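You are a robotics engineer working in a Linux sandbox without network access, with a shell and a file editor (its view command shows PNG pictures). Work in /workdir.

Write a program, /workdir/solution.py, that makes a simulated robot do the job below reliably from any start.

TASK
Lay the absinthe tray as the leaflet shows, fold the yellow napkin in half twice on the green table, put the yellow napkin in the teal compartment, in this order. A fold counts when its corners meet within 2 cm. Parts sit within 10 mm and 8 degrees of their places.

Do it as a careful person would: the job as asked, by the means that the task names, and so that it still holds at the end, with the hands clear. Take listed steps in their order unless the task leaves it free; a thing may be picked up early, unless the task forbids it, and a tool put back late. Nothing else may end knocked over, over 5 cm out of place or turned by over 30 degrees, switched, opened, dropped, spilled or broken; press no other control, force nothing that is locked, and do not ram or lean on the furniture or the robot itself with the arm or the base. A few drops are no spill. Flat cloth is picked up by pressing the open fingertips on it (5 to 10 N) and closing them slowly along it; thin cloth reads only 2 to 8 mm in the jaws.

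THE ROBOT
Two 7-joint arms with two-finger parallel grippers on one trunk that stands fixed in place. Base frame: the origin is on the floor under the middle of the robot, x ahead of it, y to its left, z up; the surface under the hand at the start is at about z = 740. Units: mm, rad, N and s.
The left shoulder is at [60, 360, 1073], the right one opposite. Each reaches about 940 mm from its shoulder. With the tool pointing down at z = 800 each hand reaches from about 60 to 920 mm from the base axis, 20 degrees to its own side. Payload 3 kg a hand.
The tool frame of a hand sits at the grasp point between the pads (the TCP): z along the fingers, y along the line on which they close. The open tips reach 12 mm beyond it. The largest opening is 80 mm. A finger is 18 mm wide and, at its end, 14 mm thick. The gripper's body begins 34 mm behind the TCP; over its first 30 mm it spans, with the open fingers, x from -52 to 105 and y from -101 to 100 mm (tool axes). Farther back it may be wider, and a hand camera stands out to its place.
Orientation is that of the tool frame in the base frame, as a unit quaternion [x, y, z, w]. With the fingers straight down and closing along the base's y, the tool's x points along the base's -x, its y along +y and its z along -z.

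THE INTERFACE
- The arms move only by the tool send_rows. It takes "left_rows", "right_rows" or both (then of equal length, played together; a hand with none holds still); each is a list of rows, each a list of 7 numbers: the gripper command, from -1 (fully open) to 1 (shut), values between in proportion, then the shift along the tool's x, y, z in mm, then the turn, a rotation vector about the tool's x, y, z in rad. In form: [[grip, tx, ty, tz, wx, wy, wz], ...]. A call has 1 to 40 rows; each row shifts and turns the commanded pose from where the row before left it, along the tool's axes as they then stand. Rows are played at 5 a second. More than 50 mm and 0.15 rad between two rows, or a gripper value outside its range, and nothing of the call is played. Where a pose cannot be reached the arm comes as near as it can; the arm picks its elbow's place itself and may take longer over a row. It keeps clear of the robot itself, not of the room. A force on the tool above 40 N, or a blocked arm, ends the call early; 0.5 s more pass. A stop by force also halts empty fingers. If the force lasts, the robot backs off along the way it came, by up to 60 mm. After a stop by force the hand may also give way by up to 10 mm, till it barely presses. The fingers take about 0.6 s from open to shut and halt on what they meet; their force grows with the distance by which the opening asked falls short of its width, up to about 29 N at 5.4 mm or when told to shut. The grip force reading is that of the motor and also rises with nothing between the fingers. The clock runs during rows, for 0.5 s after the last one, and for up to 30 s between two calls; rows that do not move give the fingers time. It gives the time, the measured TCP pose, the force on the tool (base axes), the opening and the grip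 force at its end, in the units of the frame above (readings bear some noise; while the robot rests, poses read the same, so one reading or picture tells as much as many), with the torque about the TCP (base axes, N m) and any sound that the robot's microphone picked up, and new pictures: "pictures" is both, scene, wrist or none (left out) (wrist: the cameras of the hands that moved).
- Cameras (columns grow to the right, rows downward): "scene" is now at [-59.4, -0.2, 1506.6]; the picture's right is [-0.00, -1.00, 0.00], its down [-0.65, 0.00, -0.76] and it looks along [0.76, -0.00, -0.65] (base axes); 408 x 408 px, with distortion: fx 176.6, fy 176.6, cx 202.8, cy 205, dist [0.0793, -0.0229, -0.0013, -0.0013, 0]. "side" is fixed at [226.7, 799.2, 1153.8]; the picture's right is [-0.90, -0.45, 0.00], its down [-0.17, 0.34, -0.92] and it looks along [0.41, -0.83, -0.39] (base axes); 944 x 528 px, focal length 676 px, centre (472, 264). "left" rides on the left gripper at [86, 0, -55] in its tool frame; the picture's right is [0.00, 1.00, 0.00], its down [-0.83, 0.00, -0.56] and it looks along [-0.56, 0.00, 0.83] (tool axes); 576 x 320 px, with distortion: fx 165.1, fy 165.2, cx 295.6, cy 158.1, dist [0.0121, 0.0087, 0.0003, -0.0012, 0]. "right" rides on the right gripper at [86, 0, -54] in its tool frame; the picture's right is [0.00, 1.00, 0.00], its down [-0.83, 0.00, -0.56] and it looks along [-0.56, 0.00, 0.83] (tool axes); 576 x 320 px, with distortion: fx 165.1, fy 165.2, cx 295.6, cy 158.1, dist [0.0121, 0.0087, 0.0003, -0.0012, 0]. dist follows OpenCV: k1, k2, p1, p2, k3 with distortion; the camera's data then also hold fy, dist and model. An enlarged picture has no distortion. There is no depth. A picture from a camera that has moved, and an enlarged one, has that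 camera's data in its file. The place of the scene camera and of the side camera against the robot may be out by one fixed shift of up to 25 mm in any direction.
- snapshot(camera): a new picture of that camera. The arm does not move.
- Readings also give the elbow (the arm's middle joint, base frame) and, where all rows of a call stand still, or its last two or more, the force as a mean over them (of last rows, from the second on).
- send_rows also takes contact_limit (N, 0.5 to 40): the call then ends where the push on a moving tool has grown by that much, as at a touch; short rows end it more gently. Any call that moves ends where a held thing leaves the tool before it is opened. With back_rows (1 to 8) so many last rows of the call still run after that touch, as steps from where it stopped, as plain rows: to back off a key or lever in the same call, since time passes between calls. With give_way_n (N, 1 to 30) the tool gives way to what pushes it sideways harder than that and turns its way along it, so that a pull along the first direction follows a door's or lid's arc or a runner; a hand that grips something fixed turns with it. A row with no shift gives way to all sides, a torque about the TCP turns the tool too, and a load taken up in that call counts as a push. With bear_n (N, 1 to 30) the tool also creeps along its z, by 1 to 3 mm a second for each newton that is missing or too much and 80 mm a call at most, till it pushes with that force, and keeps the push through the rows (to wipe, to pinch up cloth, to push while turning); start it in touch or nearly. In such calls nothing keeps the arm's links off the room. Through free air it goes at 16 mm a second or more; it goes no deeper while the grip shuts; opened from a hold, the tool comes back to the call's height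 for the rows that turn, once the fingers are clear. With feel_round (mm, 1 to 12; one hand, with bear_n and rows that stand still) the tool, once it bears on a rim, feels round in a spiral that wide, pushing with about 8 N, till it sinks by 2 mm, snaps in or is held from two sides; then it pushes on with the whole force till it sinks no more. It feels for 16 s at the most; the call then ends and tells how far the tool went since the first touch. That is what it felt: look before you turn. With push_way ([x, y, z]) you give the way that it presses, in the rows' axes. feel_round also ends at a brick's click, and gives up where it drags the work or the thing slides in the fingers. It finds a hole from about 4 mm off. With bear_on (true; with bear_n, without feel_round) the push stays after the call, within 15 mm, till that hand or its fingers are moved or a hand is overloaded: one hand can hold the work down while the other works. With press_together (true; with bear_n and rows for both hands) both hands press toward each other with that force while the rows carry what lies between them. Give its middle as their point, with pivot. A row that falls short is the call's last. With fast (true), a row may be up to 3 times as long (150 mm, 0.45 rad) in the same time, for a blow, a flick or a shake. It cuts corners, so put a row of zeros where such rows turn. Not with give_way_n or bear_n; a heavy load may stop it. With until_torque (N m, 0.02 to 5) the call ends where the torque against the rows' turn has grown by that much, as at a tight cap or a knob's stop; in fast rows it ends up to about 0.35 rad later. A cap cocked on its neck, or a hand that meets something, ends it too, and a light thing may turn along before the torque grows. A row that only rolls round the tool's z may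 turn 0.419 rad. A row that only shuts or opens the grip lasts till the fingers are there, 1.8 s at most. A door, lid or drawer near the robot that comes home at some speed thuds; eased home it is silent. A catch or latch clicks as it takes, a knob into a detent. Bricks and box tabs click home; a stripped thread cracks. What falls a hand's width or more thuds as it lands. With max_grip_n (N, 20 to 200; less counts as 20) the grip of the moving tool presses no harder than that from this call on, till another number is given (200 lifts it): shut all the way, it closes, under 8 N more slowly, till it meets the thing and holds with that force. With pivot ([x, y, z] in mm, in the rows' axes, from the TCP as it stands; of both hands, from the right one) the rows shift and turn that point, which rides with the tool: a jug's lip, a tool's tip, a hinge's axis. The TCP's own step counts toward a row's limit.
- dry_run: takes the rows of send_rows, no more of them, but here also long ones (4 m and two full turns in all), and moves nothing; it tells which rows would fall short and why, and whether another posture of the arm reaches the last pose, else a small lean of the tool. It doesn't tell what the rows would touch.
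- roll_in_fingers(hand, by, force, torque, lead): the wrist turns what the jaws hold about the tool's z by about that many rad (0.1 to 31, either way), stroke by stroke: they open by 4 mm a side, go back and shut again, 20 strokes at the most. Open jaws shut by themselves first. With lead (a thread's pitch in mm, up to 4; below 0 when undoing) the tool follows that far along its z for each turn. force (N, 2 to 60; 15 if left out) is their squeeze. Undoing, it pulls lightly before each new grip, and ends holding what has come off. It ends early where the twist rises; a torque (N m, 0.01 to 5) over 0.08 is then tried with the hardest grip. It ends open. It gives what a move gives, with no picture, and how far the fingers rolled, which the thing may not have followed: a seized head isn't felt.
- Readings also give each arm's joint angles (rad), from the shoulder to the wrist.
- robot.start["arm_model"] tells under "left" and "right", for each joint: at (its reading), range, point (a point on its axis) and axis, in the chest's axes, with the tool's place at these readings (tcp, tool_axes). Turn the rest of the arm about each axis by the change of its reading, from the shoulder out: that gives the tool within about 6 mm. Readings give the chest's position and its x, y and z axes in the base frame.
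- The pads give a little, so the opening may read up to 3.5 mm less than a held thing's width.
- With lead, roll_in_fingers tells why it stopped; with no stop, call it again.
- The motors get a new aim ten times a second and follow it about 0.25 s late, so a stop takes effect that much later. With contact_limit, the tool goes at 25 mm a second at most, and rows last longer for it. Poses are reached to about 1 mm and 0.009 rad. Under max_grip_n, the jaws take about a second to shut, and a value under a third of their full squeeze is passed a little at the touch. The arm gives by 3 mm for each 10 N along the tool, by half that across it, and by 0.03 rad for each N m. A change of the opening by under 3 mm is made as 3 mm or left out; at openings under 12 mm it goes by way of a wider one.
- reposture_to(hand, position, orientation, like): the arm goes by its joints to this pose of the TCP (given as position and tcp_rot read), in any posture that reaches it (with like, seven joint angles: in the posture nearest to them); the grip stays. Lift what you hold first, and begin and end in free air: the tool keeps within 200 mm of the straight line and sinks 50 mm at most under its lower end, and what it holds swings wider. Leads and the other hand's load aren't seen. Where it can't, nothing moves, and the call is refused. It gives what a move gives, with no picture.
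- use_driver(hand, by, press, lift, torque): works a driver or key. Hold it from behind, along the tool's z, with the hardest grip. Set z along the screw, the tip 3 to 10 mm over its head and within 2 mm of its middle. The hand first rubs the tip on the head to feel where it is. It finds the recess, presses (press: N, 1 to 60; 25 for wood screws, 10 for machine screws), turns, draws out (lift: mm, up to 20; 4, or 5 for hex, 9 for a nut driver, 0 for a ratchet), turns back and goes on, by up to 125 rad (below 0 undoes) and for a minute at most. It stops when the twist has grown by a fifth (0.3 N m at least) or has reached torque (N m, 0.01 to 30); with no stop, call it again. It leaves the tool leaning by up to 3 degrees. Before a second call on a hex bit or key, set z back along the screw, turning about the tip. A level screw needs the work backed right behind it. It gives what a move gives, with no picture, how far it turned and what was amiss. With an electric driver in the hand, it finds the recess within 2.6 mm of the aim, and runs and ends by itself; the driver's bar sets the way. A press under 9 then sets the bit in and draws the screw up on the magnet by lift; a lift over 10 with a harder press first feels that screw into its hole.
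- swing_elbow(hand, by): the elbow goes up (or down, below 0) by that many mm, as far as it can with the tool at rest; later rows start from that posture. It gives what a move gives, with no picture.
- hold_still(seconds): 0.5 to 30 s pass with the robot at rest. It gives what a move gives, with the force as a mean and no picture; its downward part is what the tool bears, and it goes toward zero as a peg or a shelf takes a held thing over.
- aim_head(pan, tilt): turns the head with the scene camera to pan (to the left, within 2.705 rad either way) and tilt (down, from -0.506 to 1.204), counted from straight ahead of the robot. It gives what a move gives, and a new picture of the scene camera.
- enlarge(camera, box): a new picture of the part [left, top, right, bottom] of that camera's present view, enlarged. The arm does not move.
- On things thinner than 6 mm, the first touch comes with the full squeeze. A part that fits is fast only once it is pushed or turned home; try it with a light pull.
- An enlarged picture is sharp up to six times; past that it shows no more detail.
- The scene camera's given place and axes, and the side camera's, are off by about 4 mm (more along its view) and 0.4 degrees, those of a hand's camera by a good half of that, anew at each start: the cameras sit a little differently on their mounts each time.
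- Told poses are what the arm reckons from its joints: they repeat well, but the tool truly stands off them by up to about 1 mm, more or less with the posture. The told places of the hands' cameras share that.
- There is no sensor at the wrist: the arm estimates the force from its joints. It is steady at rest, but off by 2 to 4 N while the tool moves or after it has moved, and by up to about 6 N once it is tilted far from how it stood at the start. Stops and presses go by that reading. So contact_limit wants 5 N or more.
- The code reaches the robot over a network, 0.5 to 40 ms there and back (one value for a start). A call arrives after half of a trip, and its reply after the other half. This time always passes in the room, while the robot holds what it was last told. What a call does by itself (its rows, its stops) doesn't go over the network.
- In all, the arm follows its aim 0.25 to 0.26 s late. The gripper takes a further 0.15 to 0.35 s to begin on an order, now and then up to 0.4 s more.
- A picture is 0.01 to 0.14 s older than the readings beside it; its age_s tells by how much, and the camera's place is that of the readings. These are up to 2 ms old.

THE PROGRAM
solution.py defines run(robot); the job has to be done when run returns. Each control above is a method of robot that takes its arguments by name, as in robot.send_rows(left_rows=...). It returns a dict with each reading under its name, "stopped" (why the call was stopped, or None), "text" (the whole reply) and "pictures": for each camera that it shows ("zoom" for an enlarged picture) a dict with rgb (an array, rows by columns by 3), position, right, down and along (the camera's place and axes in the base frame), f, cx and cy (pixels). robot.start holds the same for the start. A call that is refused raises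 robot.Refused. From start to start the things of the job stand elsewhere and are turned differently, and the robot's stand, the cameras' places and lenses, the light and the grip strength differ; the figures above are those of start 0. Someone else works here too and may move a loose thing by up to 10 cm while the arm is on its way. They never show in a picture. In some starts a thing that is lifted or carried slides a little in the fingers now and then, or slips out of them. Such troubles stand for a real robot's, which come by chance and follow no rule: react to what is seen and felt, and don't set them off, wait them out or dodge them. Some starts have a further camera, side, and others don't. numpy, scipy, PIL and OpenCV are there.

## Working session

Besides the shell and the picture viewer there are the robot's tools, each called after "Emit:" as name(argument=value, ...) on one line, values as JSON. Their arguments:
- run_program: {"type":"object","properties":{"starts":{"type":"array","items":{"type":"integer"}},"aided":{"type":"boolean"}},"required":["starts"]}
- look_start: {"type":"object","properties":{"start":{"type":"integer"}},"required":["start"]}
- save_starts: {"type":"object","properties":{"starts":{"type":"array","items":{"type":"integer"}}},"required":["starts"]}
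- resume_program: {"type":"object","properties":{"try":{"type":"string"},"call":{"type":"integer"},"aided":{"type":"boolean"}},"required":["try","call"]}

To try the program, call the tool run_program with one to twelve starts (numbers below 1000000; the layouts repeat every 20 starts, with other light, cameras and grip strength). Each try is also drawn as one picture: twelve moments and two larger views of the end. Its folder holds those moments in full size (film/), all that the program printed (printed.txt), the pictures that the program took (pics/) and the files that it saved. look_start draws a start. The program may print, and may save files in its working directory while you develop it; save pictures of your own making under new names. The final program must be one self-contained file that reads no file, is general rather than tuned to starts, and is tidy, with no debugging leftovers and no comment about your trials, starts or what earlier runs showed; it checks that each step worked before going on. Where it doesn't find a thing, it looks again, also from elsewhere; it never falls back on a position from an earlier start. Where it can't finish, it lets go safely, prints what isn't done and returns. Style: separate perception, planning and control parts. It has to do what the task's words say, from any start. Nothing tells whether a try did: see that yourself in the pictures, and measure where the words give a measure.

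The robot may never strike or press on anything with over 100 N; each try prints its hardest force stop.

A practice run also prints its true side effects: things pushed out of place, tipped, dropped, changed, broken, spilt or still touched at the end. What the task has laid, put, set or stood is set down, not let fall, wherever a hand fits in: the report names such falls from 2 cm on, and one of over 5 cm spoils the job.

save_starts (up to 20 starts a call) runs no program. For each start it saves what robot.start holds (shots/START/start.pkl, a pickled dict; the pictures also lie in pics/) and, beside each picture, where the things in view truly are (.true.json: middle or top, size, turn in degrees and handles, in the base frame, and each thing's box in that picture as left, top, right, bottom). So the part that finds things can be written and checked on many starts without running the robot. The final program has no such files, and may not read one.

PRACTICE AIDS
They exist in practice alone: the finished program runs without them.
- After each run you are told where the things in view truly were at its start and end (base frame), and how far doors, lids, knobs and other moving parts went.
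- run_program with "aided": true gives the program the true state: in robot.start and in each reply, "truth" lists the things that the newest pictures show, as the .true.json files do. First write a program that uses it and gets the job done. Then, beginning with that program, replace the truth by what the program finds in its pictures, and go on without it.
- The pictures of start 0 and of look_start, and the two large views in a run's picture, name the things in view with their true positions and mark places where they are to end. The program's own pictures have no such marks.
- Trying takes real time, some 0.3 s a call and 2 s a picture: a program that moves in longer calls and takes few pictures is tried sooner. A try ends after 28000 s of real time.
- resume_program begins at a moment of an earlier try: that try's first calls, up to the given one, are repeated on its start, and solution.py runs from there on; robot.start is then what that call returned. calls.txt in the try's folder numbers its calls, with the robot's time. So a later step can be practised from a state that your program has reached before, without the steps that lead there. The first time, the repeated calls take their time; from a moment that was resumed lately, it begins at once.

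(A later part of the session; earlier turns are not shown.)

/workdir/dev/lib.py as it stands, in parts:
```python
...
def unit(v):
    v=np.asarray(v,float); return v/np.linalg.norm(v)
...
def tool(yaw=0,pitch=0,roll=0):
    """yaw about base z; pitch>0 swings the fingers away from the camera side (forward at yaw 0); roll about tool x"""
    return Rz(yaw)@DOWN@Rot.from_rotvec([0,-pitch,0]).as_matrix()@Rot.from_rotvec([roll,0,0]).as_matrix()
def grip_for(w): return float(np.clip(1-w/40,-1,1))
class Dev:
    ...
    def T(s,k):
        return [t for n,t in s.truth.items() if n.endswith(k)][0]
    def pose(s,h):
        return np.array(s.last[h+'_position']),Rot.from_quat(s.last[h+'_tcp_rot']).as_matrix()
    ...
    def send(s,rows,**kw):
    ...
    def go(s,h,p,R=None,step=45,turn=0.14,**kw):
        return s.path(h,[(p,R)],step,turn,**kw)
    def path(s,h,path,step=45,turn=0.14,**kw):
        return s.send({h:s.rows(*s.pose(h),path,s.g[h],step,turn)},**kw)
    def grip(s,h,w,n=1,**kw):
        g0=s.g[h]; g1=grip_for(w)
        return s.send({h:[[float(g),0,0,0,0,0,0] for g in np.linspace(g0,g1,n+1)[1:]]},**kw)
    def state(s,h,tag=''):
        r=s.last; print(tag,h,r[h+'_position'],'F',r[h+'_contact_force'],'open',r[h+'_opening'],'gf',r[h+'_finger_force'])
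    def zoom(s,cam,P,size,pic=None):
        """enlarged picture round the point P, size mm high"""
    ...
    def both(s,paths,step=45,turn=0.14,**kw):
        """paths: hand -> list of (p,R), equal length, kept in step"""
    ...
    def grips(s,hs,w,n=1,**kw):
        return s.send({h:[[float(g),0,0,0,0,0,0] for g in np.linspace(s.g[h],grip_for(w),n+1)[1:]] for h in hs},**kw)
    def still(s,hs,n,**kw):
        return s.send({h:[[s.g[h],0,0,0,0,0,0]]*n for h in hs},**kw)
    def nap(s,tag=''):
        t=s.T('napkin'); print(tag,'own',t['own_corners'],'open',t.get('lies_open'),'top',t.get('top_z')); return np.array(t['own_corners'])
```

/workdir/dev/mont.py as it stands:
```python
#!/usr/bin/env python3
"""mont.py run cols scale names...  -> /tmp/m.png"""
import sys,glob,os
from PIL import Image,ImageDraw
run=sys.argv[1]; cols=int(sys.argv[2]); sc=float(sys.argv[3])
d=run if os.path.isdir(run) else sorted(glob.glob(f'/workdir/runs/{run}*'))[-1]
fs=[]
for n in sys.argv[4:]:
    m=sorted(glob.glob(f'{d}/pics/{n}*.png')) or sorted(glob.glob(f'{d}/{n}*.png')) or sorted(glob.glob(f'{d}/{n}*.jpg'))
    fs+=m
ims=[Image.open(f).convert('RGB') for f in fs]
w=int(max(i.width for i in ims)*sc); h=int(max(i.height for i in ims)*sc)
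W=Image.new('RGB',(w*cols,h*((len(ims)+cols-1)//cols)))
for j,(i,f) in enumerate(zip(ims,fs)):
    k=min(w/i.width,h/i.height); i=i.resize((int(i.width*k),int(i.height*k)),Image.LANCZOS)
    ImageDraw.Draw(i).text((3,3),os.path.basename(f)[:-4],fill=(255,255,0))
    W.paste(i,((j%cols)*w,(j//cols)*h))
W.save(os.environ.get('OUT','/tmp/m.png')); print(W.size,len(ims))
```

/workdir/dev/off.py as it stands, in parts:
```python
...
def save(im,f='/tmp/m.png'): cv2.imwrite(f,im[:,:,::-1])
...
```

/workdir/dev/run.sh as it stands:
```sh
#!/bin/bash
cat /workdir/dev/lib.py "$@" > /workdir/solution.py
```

View /tmp/m.png

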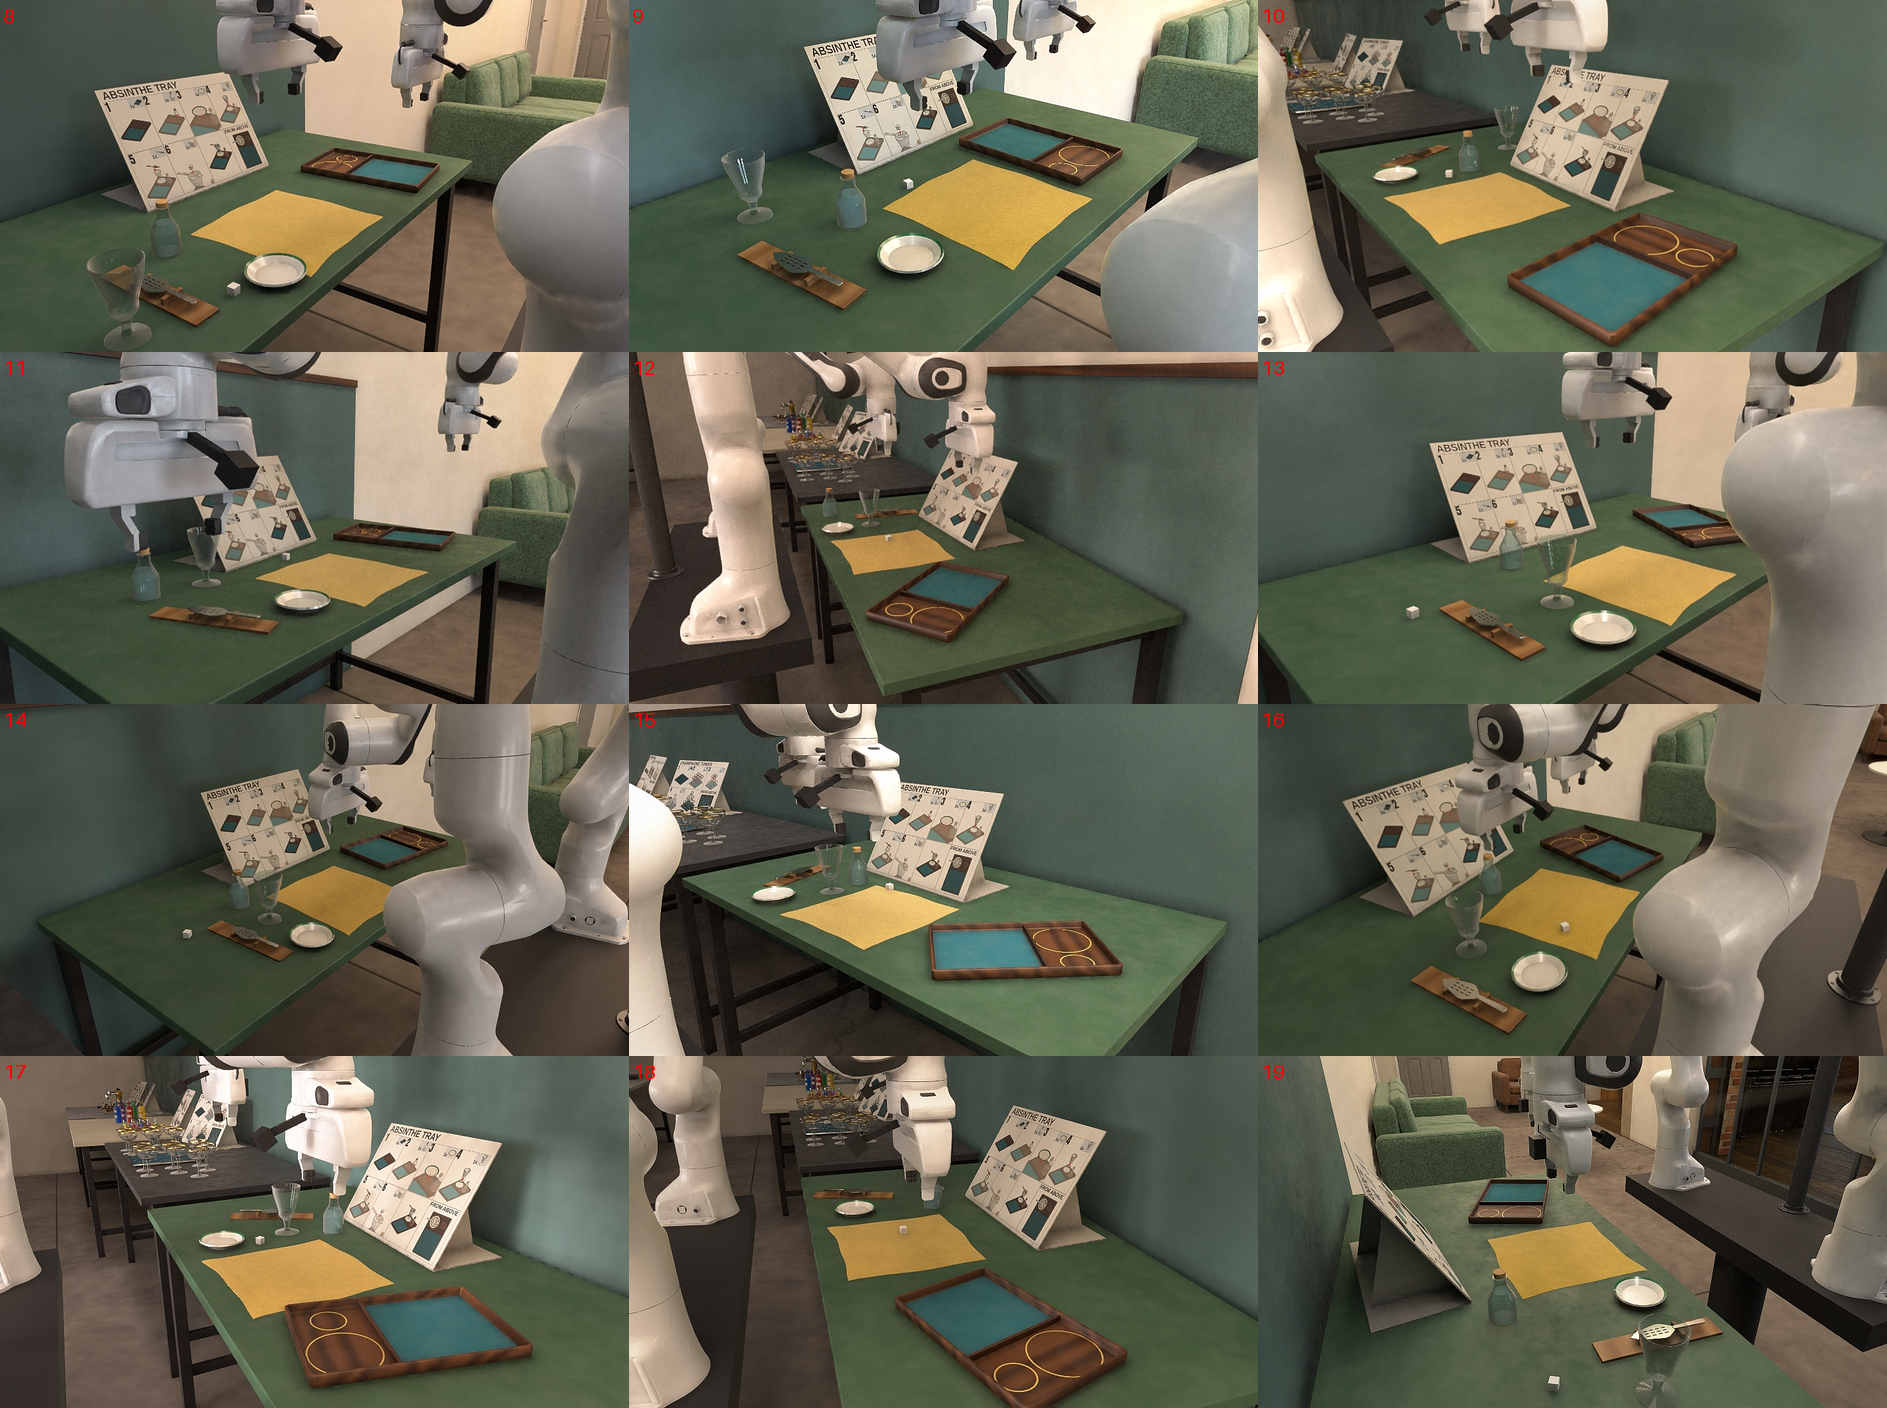

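```bash
cd /workdir/dev; cat > e4.py <<'E'
up=np.array([0,0,1.])
def run(robot):
    d=Dev(robot); t0=time.time()
    C=d.nap(); NL,NR,FR,FL=C
    if NL[1]<200: h,o,yo,w,s='right','left',math.pi/2,44,25
    else: h,o,yo,w,s='left','right',-math.pi/2,50,36
    H=(h,)
    d.go(o,[400,500 if o=='left' else -500,1200])
    ex=unit((FL-NL)+(FR-NR)); yaw=math.atan2(ex[1],ex[0])
    P=(FL+FR)/2+ex*(5-s); R=tool(yaw+yo); M=C.mean(0)
    d.g[h]=grip_for(w)
    d.path(h,[(P+up*200-ex*100,R),(P+up*60,R),(P+up*15,R)])
    d.still(H,5,bear_n=7); d.state(h,'press')
    d.grips(H,0,int(w/4),bear_n=7); d.state(h,'shut'); d.g[h]=1
    d.zoom('side',P,100); C=d.nap('shut'); NL,NR,FR,FL=C
    Q=(NL+NR)/2+ex*(s+10)
    def arc(t): return (P+(Q-P)*(1-math.cos(t))/2+up*(14+8*t/math.pi+105*math.sin(t)),R)
    for a,b in ((0.2,1.2),(1.4,2.2),(2.4,math.pi)):
        d.path(h,[arc(t) for t in np.linspace(a,b,5)],step=15); d.state(h,'arc')
        d.zoom('side',M+up*40,250); d.nap('arc')
    d.zoom('side',Q,120)
    d.grips(H,50,4); d.zoom('side',Q,120); d.nap('open')
    d.go(h,Q+up*120,step=15); d.zoom('side',M,200); d.nap('gone')
    d.zoom('scene',M,350)
    print(time.time()-t0)
E
./run.sh e4.py
```

```text
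(no output)
```

Emit:
run_program(starts=[19,17], aided=true)

```text
start 19: the program ran to its end; ended at 22 s after 17 calls; force stops 0; side effects: none; picture: runs/006_start19/film.png
truly, at the start (base frame, mm): walnut serving tray middle [637.0, -381.0, 751.0], turned -22.0 degrees; corked water carafe middle [810.0, 212.0, 794.0], turned 175.0 degrees; green-rimmed saucer middle [526.0, 243.0, 749.0], turned -25.0 degrees; absinthe glass middle [634.0, 485.0, 803.0], turned 75.0 degrees; slotted spoon middle [543.0, 376.0, 760.0], turned 177.0 degrees; sugar cube middle [776.0, 412.0, 748.0], turned 60.0 degrees; yellow napkin middle [616.0, 4.0, 740.0], its own corners [[453.0, 154.0, 741.0], [466.0, -148.0, 741.0], [770.0, -141.0, 741.0], [756.0, 162.0, 741.0]], 100% lying open; green table top [770.0, 0.0, 740.0], turned -90.0 degrees; teal compartment top [612.0, -442.0, 746.0], turned -22.0 degrees; spoon rest middle [562.0, 375.0, 749.0], turned -93.0 degrees; leaflet middle [983.0, -56.0, 873.0], turned -81.0 degrees
truly, at the end (base frame, mm): walnut serving tray middle [637.0, -381.0, 751.0], turned -22.0 degrees; corked water carafe middle [810.0, 212.0, 794.0], turned 175.0 degrees; green-rimmed saucer middle [526.0, 243.0, 749.0], turned -25.0 degrees; absinthe glass middle [634.0, 485.0, 803.0], turned 75.0 degrees; slotted spoon middle [543.0, 376.0, 760.0], turned 177.0 degrees; sugar cube middle [776.0, 412.0, 748.0], turned 60.0 degrees; yellow napkin middle [567.0, -10.0, 744.0], its own corners [[466.0, 141.0, 741.0], [491.0, -154.0, 741.0], [644.0, -27.0, 741.0], [632.0, 54.0, 746.0]], 50% lying open; green table top [770.0, 0.0, 740.0], turned -90.0 degrees; teal compartment top [612.0, -442.0, 746.0], turned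 -22.0 degrees; spoon rest middle [562.0, 375.0, 749.0], turned -93.0 degrees
 own [[453.0, 154.0, 741.0], [466.0, -148.0, 741.0], [770.0, -141.0, 741.0], [756.0, 162.0, 741.0]] open 1.0 top 742.0
press right [743.0, 10.8, 754.0] F [-1.3, -2.5, 6.7] open 43.9 gf 0.0
shut right [743.3, 10.7, 754.0] F [-0.4, 0.6, 7.3] open 1.7 gf 15.8
shut own [[471.0, 151.0, 741.0], [489.0, -152.0, 741.0], [791.0, -120.0, 741.0], [775.0, 136.0, 741.0]] open 0.98 top 758.0
arc right [670.6, 6.9, 851.8] F [0.1, -1.3, -0.2] open 1.7 gf 15.6
arc own [[472.0, 151.0, 741.0], [489.0, -152.0, 741.0], [729.0, -39.0, 741.0], [746.0, 50.0, 741.0]] open 0.75 top 850.0
arc right [561.3, 2.1, 846.5] F [1.6, -0.5, -0.1] open 1.7 gf 15.7
arc own [[472.0, 151.0, 741.0], [489.0, -152.0, 741.0], [636.0, -13.0, 741.0], [660.0, -15.0, 741.0]] open 0.55 top 845.0
arc right [514.9, 0.9, 763.0] F [-0.9, 0.1, 0.7] open 1.7 gf 15.8
arc own [[468.0, 143.0, 741.0], [489.0, -151.0, 741.0], [641.0, -26.0, 741.0], [632.0, 54.0, 745.0]] open 0.49 top 781.0
open own [[466.0, 141.0, 741.0], [491.0, -154.0, 741.0], [644.0, -27.0, 741.0], [632.0, 54.0, 746.0]] open 0.5 top 779.0
gone own [[466.0, 141.0, 741.0], [491.0, -154.0, 741.0], [644.0, -27.0, 741.0], [632.0, 54.0, 746.0]] open 0.5 top 779.0
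60.301971673965454

start 17: the program ran to its end; ended at 31 s after 17 calls; force stops 0; side effects: none; picture: runs/006_start17/film.png
truly, at the start (base frame, mm): walnut serving tray middle [659.0, -206.0, 751.0], turned 76.0 degrees; corked water carafe middle [815.0, 295.0, 794.0], turned 42.0 degrees; green-rimmed saucer middle [527.0, 340.0, 749.0], turned -93.0 degrees; absinthe glass middle [705.0, 350.0, 803.0], turned -93.0 degrees; slotted spoon middle [706.0, 505.0, 760.0], turned 152.0 degrees; sugar cube middle [613.0, 305.0, 748.0], turned -152.0 degrees; yellow napkin middle [616.0, 104.0, 740.0], its own corners [[453.0, 254.0, 741.0], [466.0, -48.0, 741.0], [770.0, -41.0, 741.0], [756.0, 262.0, 741.0]], 100% lying open; green table top [770.0, 100.0, 740.0], turned -90.0 degrees; teal compartment top [723.0, -222.0, 746.0], turned 76.0 degrees; spoon rest middle [723.0, 497.0, 749.0], turned -118.0 degrees
truly, at the end (base frame, mm): walnut serving tray middle [659.0, -206.0, 751.0], turned 76.0 degrees; corked water carafe middle [815.0, 295.0, 794.0], turned 42.0 degrees; green-rimmed saucer middle [527.0, 340.0, 749.0], turned -93.0 degrees; absinthe glass middle [705.0, 350.0, 803.0], turned -93.0 degrees; slotted spoon middle [706.0, 505.0, 760.0], turned 152.0 degrees; sugar cube middle [613.0, 305.0, 748.0], turned -152.0 degrees; yellow napkin middle [560.0, 103.0, 745.0], its own corners [[475.0, 256.0, 741.0], [491.0, -47.0, 741.0], [639.0, 47.0, 745.0], [603.0, 132.0, 743.0]], 45% lying open; green table top [770.0, 100.0, 740.0], turned -90.0 degrees; teal compartment top [723.0, -222.0, 746.0], turned 76.0 degrees
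 own [[453.0, 254.0, 741.0], [466.0, -48.0, 741.0], [770.0, -41.0, 741.0], [756.0, 262.0, 741.0]] open 1.0 top 742.0
press left [731.7, 109.4, 753.4] F [1.0, -1.1, 6.5] open 50.0 gf 0.0
shut left [732.7, 109.2, 753.4] F [-0.9, 1.4, 6.9] open 1.9 gf 35.4
shut own [[474.0, 254.0, 741.0], [485.0, -44.0, 741.0], [787.0, -29.0, 741.0], [774.0, 249.0, 741.0]] open 0.95 top 758.0
arc left [665.7, 109.0, 852.3] F [-0.2, -1.0, 1.0] open 1.9 gf 35.8
arc own [[475.0, 256.0, 741.0], [491.0, -47.0, 741.0], [704.0, 79.0, 741.0], [695.0, 147.0, 743.0]] open 0.7 top 857.0
arc left [567.4, 107.6, 845.4] F [0.7, -1.1, -0.7] open 1.9 gf 35.8
arc own [[475.0, 256.0, 741.0], [491.0, -47.0, 741.0], [631.0, 77.0, 741.0], [618.0, 127.0, 757.0]] open 0.48 top 850.0
arc left [526.6, 104.8, 767.8] F [0.3, -0.7, 10.5] open 1.9 gf 36.1
arc own [[475.0, 256.0, 741.0], [491.0, -47.0, 741.0], [638.0, 48.0, 745.0], [603.0, 132.0, 743.0]] open 0.45 top 773.0
open own [[475.0, 256.0, 741.0], [491.0, -47.0, 741.0], [639.0, 47.0, 745.0], [603.0, 132.0, 743.0]] open 0.45 top 775.0
gone own [[475.0, 256.0, 741.0], [491.0, -47.0, 741.0], [639.0, 47.0, 745.0], [603.0, 132.0, 743.0]] open 0.45 top 775.0
88.90187096595764
```

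```bash
cd /workdir; ls runs; dev/mont.py 006 4 0.5 00[1-9] 01 02 03; OUT=/tmp/n.png dev/mont.py 007 4 0.5 00[1-9] 01 02 03; python3 -c "
from PIL import Image
a=Image.open('/tmp/m.png');b=Image.open('/tmp/n.png');W=Image.new('RGB',(a.width,a.height+b.height));W.paste(a,(0,0));W.paste(b,(0,a.height));W.save('/tmp/m.png')"
```

```text
002_start0
003_start0
004_start4
005_start2
006_start17
006_start19
(1888, 528) 8Traceback (most recent call last):
  File "/workdir/dev/mont.py", line 6, in <module>
    d=run if os.path.isdir(run) else sorted(glob.glob(f'/workdir/runs/{run}*'))[-1]
                                     ~~~~~~~~~~~~~~~~~~~~~~~~~~~~~~~~~~~~~~~~~~^^^^
IndexError: list index out of range
```

View /tmp/m.png

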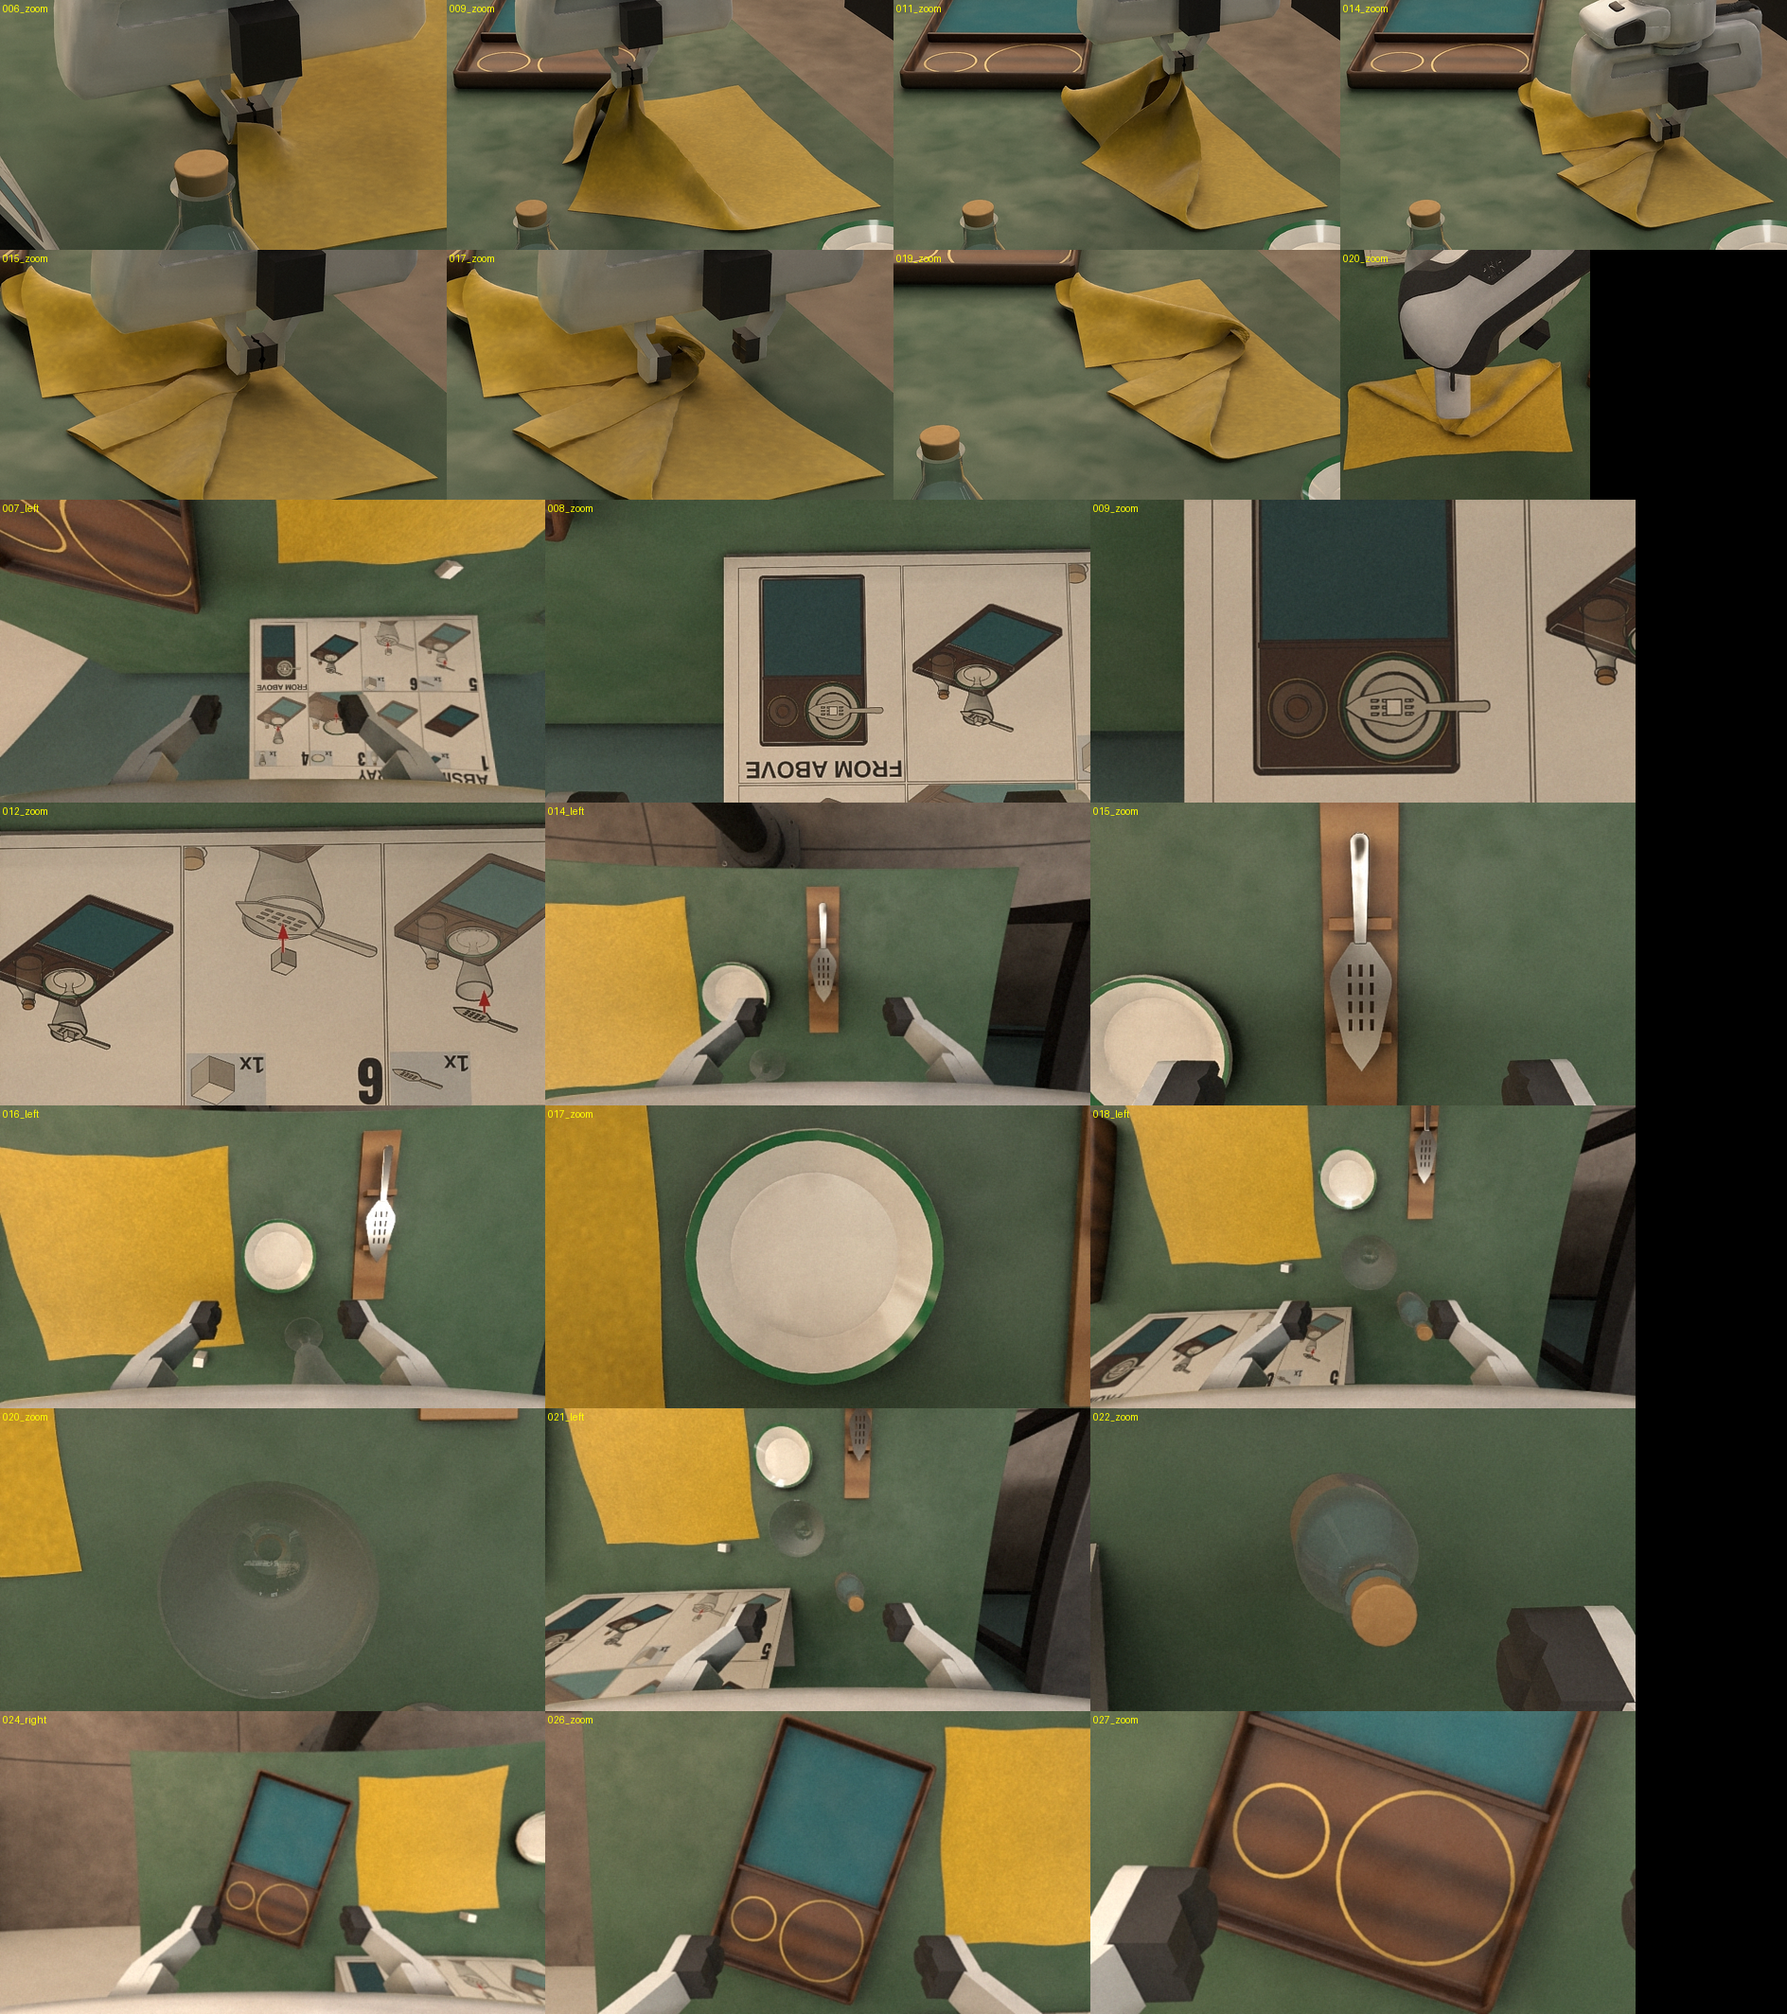

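```bash
cd /workdir/dev; cat > mont.py <<'E'
#!/usr/bin/env python3
"""mont.py runglob cols width names...  -> /tmp/m.png"""
import sys,glob,os
from PIL import Image,ImageDraw
run=sys.argv[1]; cols=int(sys.argv[2]); w=int(sys.argv[3])
out=os.environ.get('OUT','/tmp/m.png')
if os.path.exists(out): os.remove(out)
rows=[]
for d in sorted(sum([glob.glob(f'/workdir/runs/{r}*') for r in run.split(',')],[])):
    fs=[]
    for n in sys.argv[4:] or ['*_zoom']:
        fs+=sorted(glob.glob(f'{d}/pics/{n}*.png')) or sorted(glob.glob(f'{d}/{n}*.png')) or sorted(glob.glob(f'{d}/{n}*.jpg'))
    sl=os.environ.get('SL')
    if sl: fs=[fs[int(i)] for i in sl.split(',') if -len(fs)<=int(i)<len(fs)]
    if os.environ.get('PACK') and rows: fs=rows.pop()+fs
    rows+=[fs[i:i+cols] for i in range(0,len(fs),cols)]
h=int(w*float(os.environ.get('ASP',0.56)))
W=Image.new('RGB',(w*cols,h*len(rows)))
for y,r in enumerate(rows):
    for x,f in enumerate(r):
        i=Image.open(f).convert('RGB'); k=min(w/i.width,h/i.height); i=i.resize((int(i.width*k),int(i.height*k)),Image.LANCZOS)
        ImageDraw.Draw(i).text((3,3),f.split('runs/')[1].split('/')[0][4:]+' '+os.path.basename(f)[:-4],fill=(255,255,255))
        W.paste(i,(x*w,y*h))
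W.save(out); print(W.size)
E
cat >> lib.py <<'E'
up=np.array([0,0,1.])
def variant(tag):
    import os
    for i in range(99):
        try:
            os.mkdir('/tmp/var_%s_%d'%(tag,i)); return i
        except FileExistsError: pass
E
cat > e5.py <<'E'
def run(robot):
    import os
    d=Dev(robot); t0=time.time(); H=('left','right'); v=variant('e5'); print('variant',v,os.getcwd(),os.path.exists('/workdir/dev'),list(robot.start['pictures']))
E
./run.sh e5.py
```

```text
(no output)
```

Emit:
run_program(starts=[39,59,79])

```text
start 39: the program ran to its end; ended at 0 s after 0 calls; force stops 0; side effects: none; picture: runs/007_start39/film.png
truly, at the start (base frame, mm): walnut serving tray middle [637.0, -380.0, 751.0], turned -22.0 degrees; corked water carafe middle [810.0, 212.0, 794.0], turned 175.0 degrees; green-rimmed saucer middle [526.0, 243.0, 749.0], turned -25.0 degrees; absinthe glass middle [634.0, 485.0, 803.0], turned 75.0 degrees; slotted spoon middle [543.0, 376.0, 760.0], turned 177.0 degrees; sugar cube middle [776.0, 413.0, 748.0], turned 60.0 degrees; yellow napkin middle [616.0, 4.0, 740.0], its own corners [[453.0, 154.0, 741.0], [466.0, -148.0, 741.0], [770.0, -140.0, 741.0], [756.0, 162.0, 741.0]], 100% lying open; green table top [770.0, 0.0, 740.0], turned -90.0 degrees; teal compartment top [612.0, -442.0, 746.0], turned -22.0 degrees; spoon rest middle [562.0, 375.0, 749.0], turned -93.0 degrees; leaflet middle [983.0, -55.0, 873.0], turned -81.0 degrees
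truly, at the end (base frame, mm): walnut serving tray middle [637.0, -380.0, 751.0], turned -22.0 degrees; corked water carafe middle [810.0, 212.0, 794.0], turned 175.0 degrees; green-rimmed saucer middle [526.0, 243.0, 749.0], turned -25.0 degrees; absinthe glass middle [634.0, 485.0, 803.0], turned 75.0 degrees; slotted spoon middle [543.0, 376.0, 760.0], turned 177.0 degrees; sugar cube middle [776.0, 413.0, 748.0], turned 60.0 degrees; yellow napkin middle [616.0, 4.0, 740.0], its own corners [[453.0, 154.0, 741.0], [466.0, -148.0, 741.0], [770.0, -140.0, 741.0], [756.0, 162.0, 741.0]], 100% lying open; green table top [770.0, 0.0, 740.0], turned -90.0 degrees; teal compartment top [612.0, -442.0, 746.0], turned -22.0 degrees; spoon rest middle [562.0, 375.0, 749.0], turned -93.0 degrees; leaflet middle [983.0, -55.0, 873.0], turned -81.0 degrees
variant 2 /workdir/runs/007_start39 True ['scene', 'right', 'left', 'side']

start 59: the program ran to its end; ended at 0 s after 0 calls; force stops 0; side effects: none; picture: runs/007_start59/film.png
truly, at the start (base frame, mm): walnut serving tray middle [637.0, -381.0, 751.0], turned -22.0 degrees; corked water carafe middle [810.0, 212.0, 794.0], turned 175.0 degrees; green-rimmed saucer middle [526.0, 243.0, 749.0], turned -25.0 degrees; absinthe glass middle [634.0, 485.0, 803.0], turned 75.0 degrees; slotted spoon middle [543.0, 376.0, 760.0], turned 177.0 degrees; sugar cube middle [776.0, 412.0, 748.0], turned 60.0 degrees; yellow napkin middle [616.0, 4.0, 740.0], its own corners [[453.0, 154.0, 741.0], [466.0, -148.0, 741.0], [770.0, -141.0, 741.0], [756.0, 162.0, 741.0]], 100% lying open; green table top [770.0, 0.0, 740.0], turned -90.0 degrees; teal compartment top [612.0, -442.0, 746.0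], turned -22.0 degrees; spoon rest middle [562.0, 375.0, 749.0], turned -93.0 degrees
truly, at the end (base frame, mm): walnut serving tray middle [637.0, -381.0, 751.0], turned -22.0 degrees; corked water carafe middle [810.0, 212.0, 794.0], turned 175.0 degrees; green-rimmed saucer middle [526.0, 243.0, 749.0], turned -25.0 degrees; absinthe glass middle [634.0, 485.0, 803.0], turned 75.0 degrees; slotted spoon middle [543.0, 376.0, 760.0], turned 177.0 degrees; sugar cube middle [776.0, 412.0, 748.0], turned 60.0 degrees; yellow napkin middle [616.0, 4.0, 740.0], its own corners [[453.0, 154.0, 741.0], [466.0, -148.0, 741.0], [770.0, -141.0, 741.0], [756.0, 162.0, 741.0]], 100% lying open; green table top [770.0, 0.0, 740.0], turned -90.0 degrees; teal compartment top [612.0, -442.0, 746.0], turned -22.0 degrees; spoon rest middle [562.0, 375.0, 749.0], turned -93.0 degrees
variant 1 /workdir/runs/007_start59 True ['scene', 'right', 'left', 'side']

start 79: the program ran to its end; ended at 0 s after 0 calls; force stops 0; side effects: none; picture: runs/007_start79/film.png
truly, at the start (base frame, mm): walnut serving tray middle [637.0, -381.0, 751.0], turned -22.0 degrees; corked water carafe middle [810.0, 212.0, 794.0], turned 175.0 degrees; green-rimmed saucer middle [526.0, 243.0, 749.0], turned -25.0 degrees; absinthe glass middle [634.0, 485.0, 803.0], turned 75.0 degrees; slotted spoon middle [543.0, 376.0, 760.0], turned 177.0 degrees; sugar cube middle [776.0, 412.0, 748.0], turned 60.0 degrees; yellow napkin middle [616.0, 4.0, 740.0], its own corners [[453.0, 154.0, 741.0], [466.0, -148.0, 741.0], [770.0, -141.0, 741.0], [756.0, 162.0, 741.0]], 100% lying open; green table top [770.0, 0.0, 740.0], turned -90.0 degrees; teal compartment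 top [612.0, -442.0, 746.0], turned -22.0 degrees; spoon rest middle [562.0, 375.0, 749.0], turned -93.0 degrees
truly, at the end (base frame, mm): walnut serving tray middle [637.0, -381.0, 751.0], turned -22.0 degrees; corked water carafe middle [810.0, 212.0, 794.0], turned 175.0 degrees; green-rimmed saucer middle [526.0, 243.0, 749.0], turned -25.0 degrees; absinthe glass middle [634.0, 485.0, 803.0], turned 75.0 degrees; slotted spoon middle [543.0, 376.0, 760.0], turned 177.0 degrees; sugar cube middle [776.0, 412.0, 748.0], turned 60.0 degrees; yellow napkin middle [616.0, 4.0, 740.0], its own corners [[453.0, 154.0, 741.0], [466.0, -148.0, 741.0], [770.0, -141.0, 741.0], [756.0, 162.0, 741.0]], 100% lying open; green table top [770.0, 0.0, 740.0], turned -90.0 degrees; teal compartment top [612.0, -442.0, 746.0], turned -22.0 degrees; spoon rest middle [562.0, 375.0, 749.0], turned -93.0 degrees
variant 0 /workdir/runs/007_start79 True ['scene', 'right', 'left', 'side']
```

```bash
cd /workdir; ls /tmp | head -30; dev/mont.py 007 3 500 000_side 000_scene 000_left
```

```text
a.png
b.png
bash_jobs.1000
bash_tool_90883830-28ca-4bfe-9d9d-456e5ccb2d13
m.png
n.png
side0.png
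side1.png
side2.png
side3.png
side4.png
tr.py
var_e5_0
var_e5_1
var_e5_2
(1500, 840)
```

View /tmp/m.png

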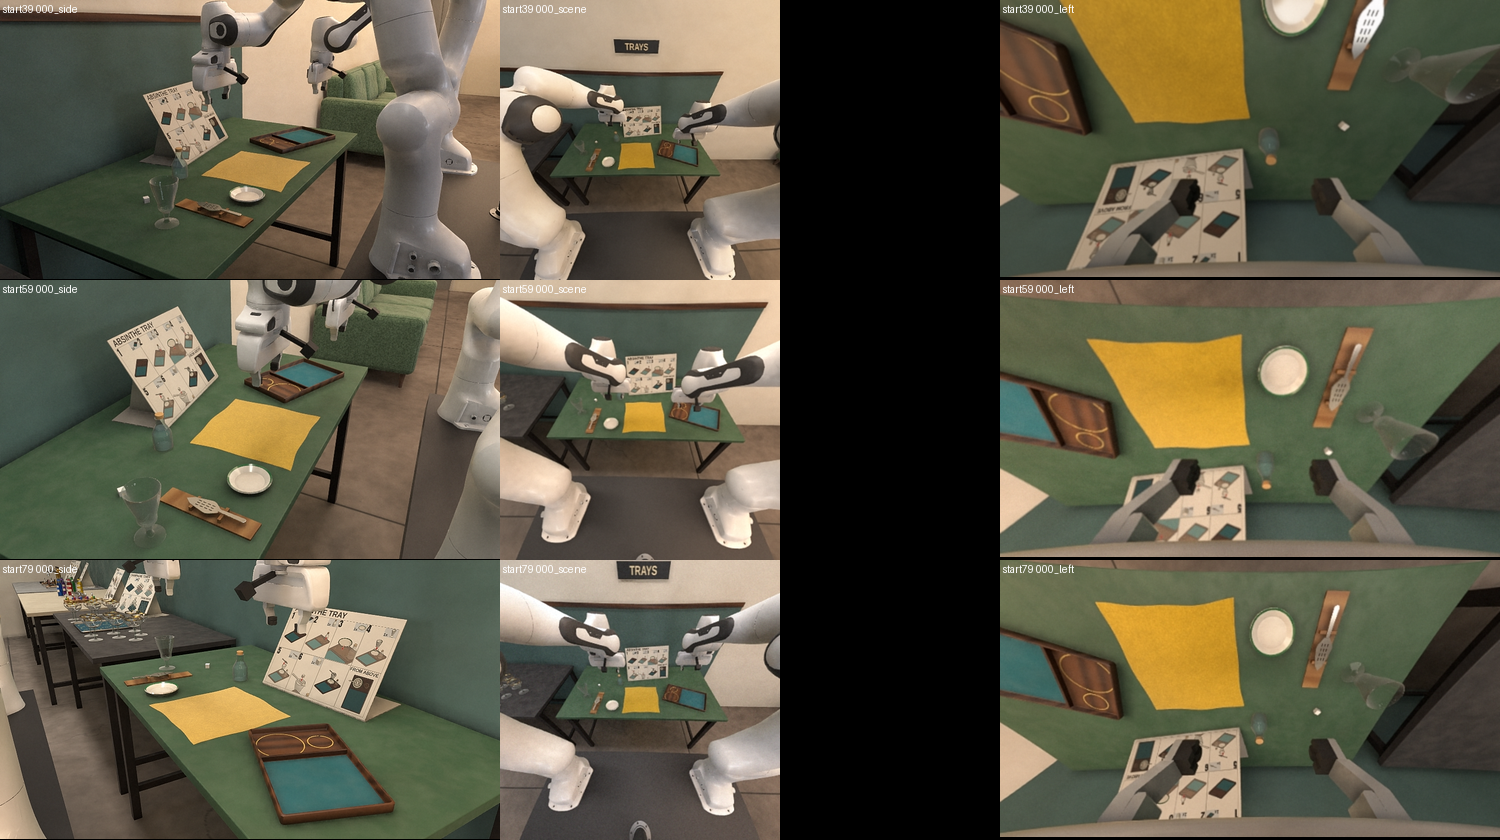

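```bash
cd /workdir/dev; cat >> lib.py <<'E'
def clear_carafe(d,to=(800,560)):
    c=np.array(d.T('carafe')['centre']); c[2]=832; h='left'
    d.g[h]=grip_for(60); d.path(h,[(c+up*150-[60,0,0],tool()),(c+up*50,None),(c,None)])
    d.grip(h,0); d.state(h,'carafe'); q=np.array([*to,832.])
    d.path(h,[(c+up*160,None),(q+up*160,None),(q+up*20,None)]); d.go(h,q,step=5); d.grip(h,60); d.path(h,[(q+up*150,None),([600,300,1000],None)])
def pinch(d,spec,F=7,anchored=True,speed=4):
    """spec: hand -> (centre, R, w, inward unit)"""
    H=tuple(spec)
    for h in H: d.g[h]=grip_for(spec[h][2])
    d.both({h:[(s[0]+up*70,s[1]),(s[0]+up*16,s[1])] for h,s in spec.items()})
    d.still(H,6,bear_n=F)
    rows={}
    n=int(max(s[2] for s in spec.values())/speed)
    for h,(c,R,w,inw) in spec.items():
        sh=R.T@inw*(w/2/n if anchored else 0)
        rows[h]=[[float(g),*map(float,sh),0,0,0] for g in np.linspace(d.g[h],1,n+1)[1:]]+[[1,0,0,0,0,0,0]]*2
    d.send(rows,bear_n=F)
    for h in H: d.state(h,'shut')
E
cat > e5.py <<'E'
def run(robot):
    d=Dev(robot); t0=time.time(); H=('left','right'); v=variant('e5b')
    # phi: closing direction, turned from the fold direction toward the inside
    phi,w,a,b,anch=[(0,44,30,12,True),(0,40,14,12,False),(45,46,28,28,True),(90,46,12,31,True),(-45,40,26,26,False),(0,36,23,12,True)][v]
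    print('variant',v,phi,w,a,b,anch)
    clear_carafe(d)
    C=d.nap(); NL,NR,FR,FL=C; M=C.mean(0)
    f=unit((NL-FL)+(NR-FR)); side={'left':unit(FR-FL),'right':unit(FL-FR)}; src={'left':FL,'right':FR}
    spec={}
    for h in H:
        c=f*math.cos(math.radians(phi))+side[h]*math.sin(math.radians(phi))
        yaw=math.atan2(c[1],c[0])-math.pi/2
        mid=-0.6 if h=='left' else 0.6
        yaw=(yaw-mid+math.pi/2)%math.pi-math.pi/2+mid
        spec[h]=(src[h]+f*a+side[h]*b,tool(yaw),w,c)
    d.both({h:[(s[0]+up*200+f*60,s[1])] for h,s in spec.items()})
    pinch(d,spec,anchored=anch)
    d.zoom('side',M,300); C2=d.nap('shut')
    P={h:d.pose(h)[0] for h in H}
    # where the held material point lies, from the corner
    mat={h:spec[h][0]+spec[h][3]*(w/2)*(1 if phi!=-45 else 0)-src[h] for h in H}
    dst={'left':C2[0],'right':C2[1]}
    Q={h:dst[h]+mat[h]-2*f*(f@mat[h])+up*13 for h in H}
    def arc(h,t): return (P[h]+(Q[h]-P[h])*(1-math.cos(t))/2+up*(6*t/math.pi+100*math.sin(t)),None)
    for x,y in ((0.2,1.6),(1.8,math.pi)):
        d.both({h:[arc(h,t) for t in np.linspace(x,y,7)] for h in H},step=15)
        d.zoom('side',M+up*40,250); d.nap('arc')
    for h in H: d.state(h,'end')
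    d.grips(H,40,4); d.nap('open')
    d.both({h:[(Q[h]+up*60,None),(Q[h]+up*250-side[h]*100,None)] for h in H},step=20); d.zoom('side',M+f*70,200); C=d.nap('gone')
    d.zoom('scene',M+f*70,330); print('gaps',C[3]-C[0],C[2]-C[1])
    print(time.time()-t0)
E
./run.sh e5.py
```

```text
(no output)
```

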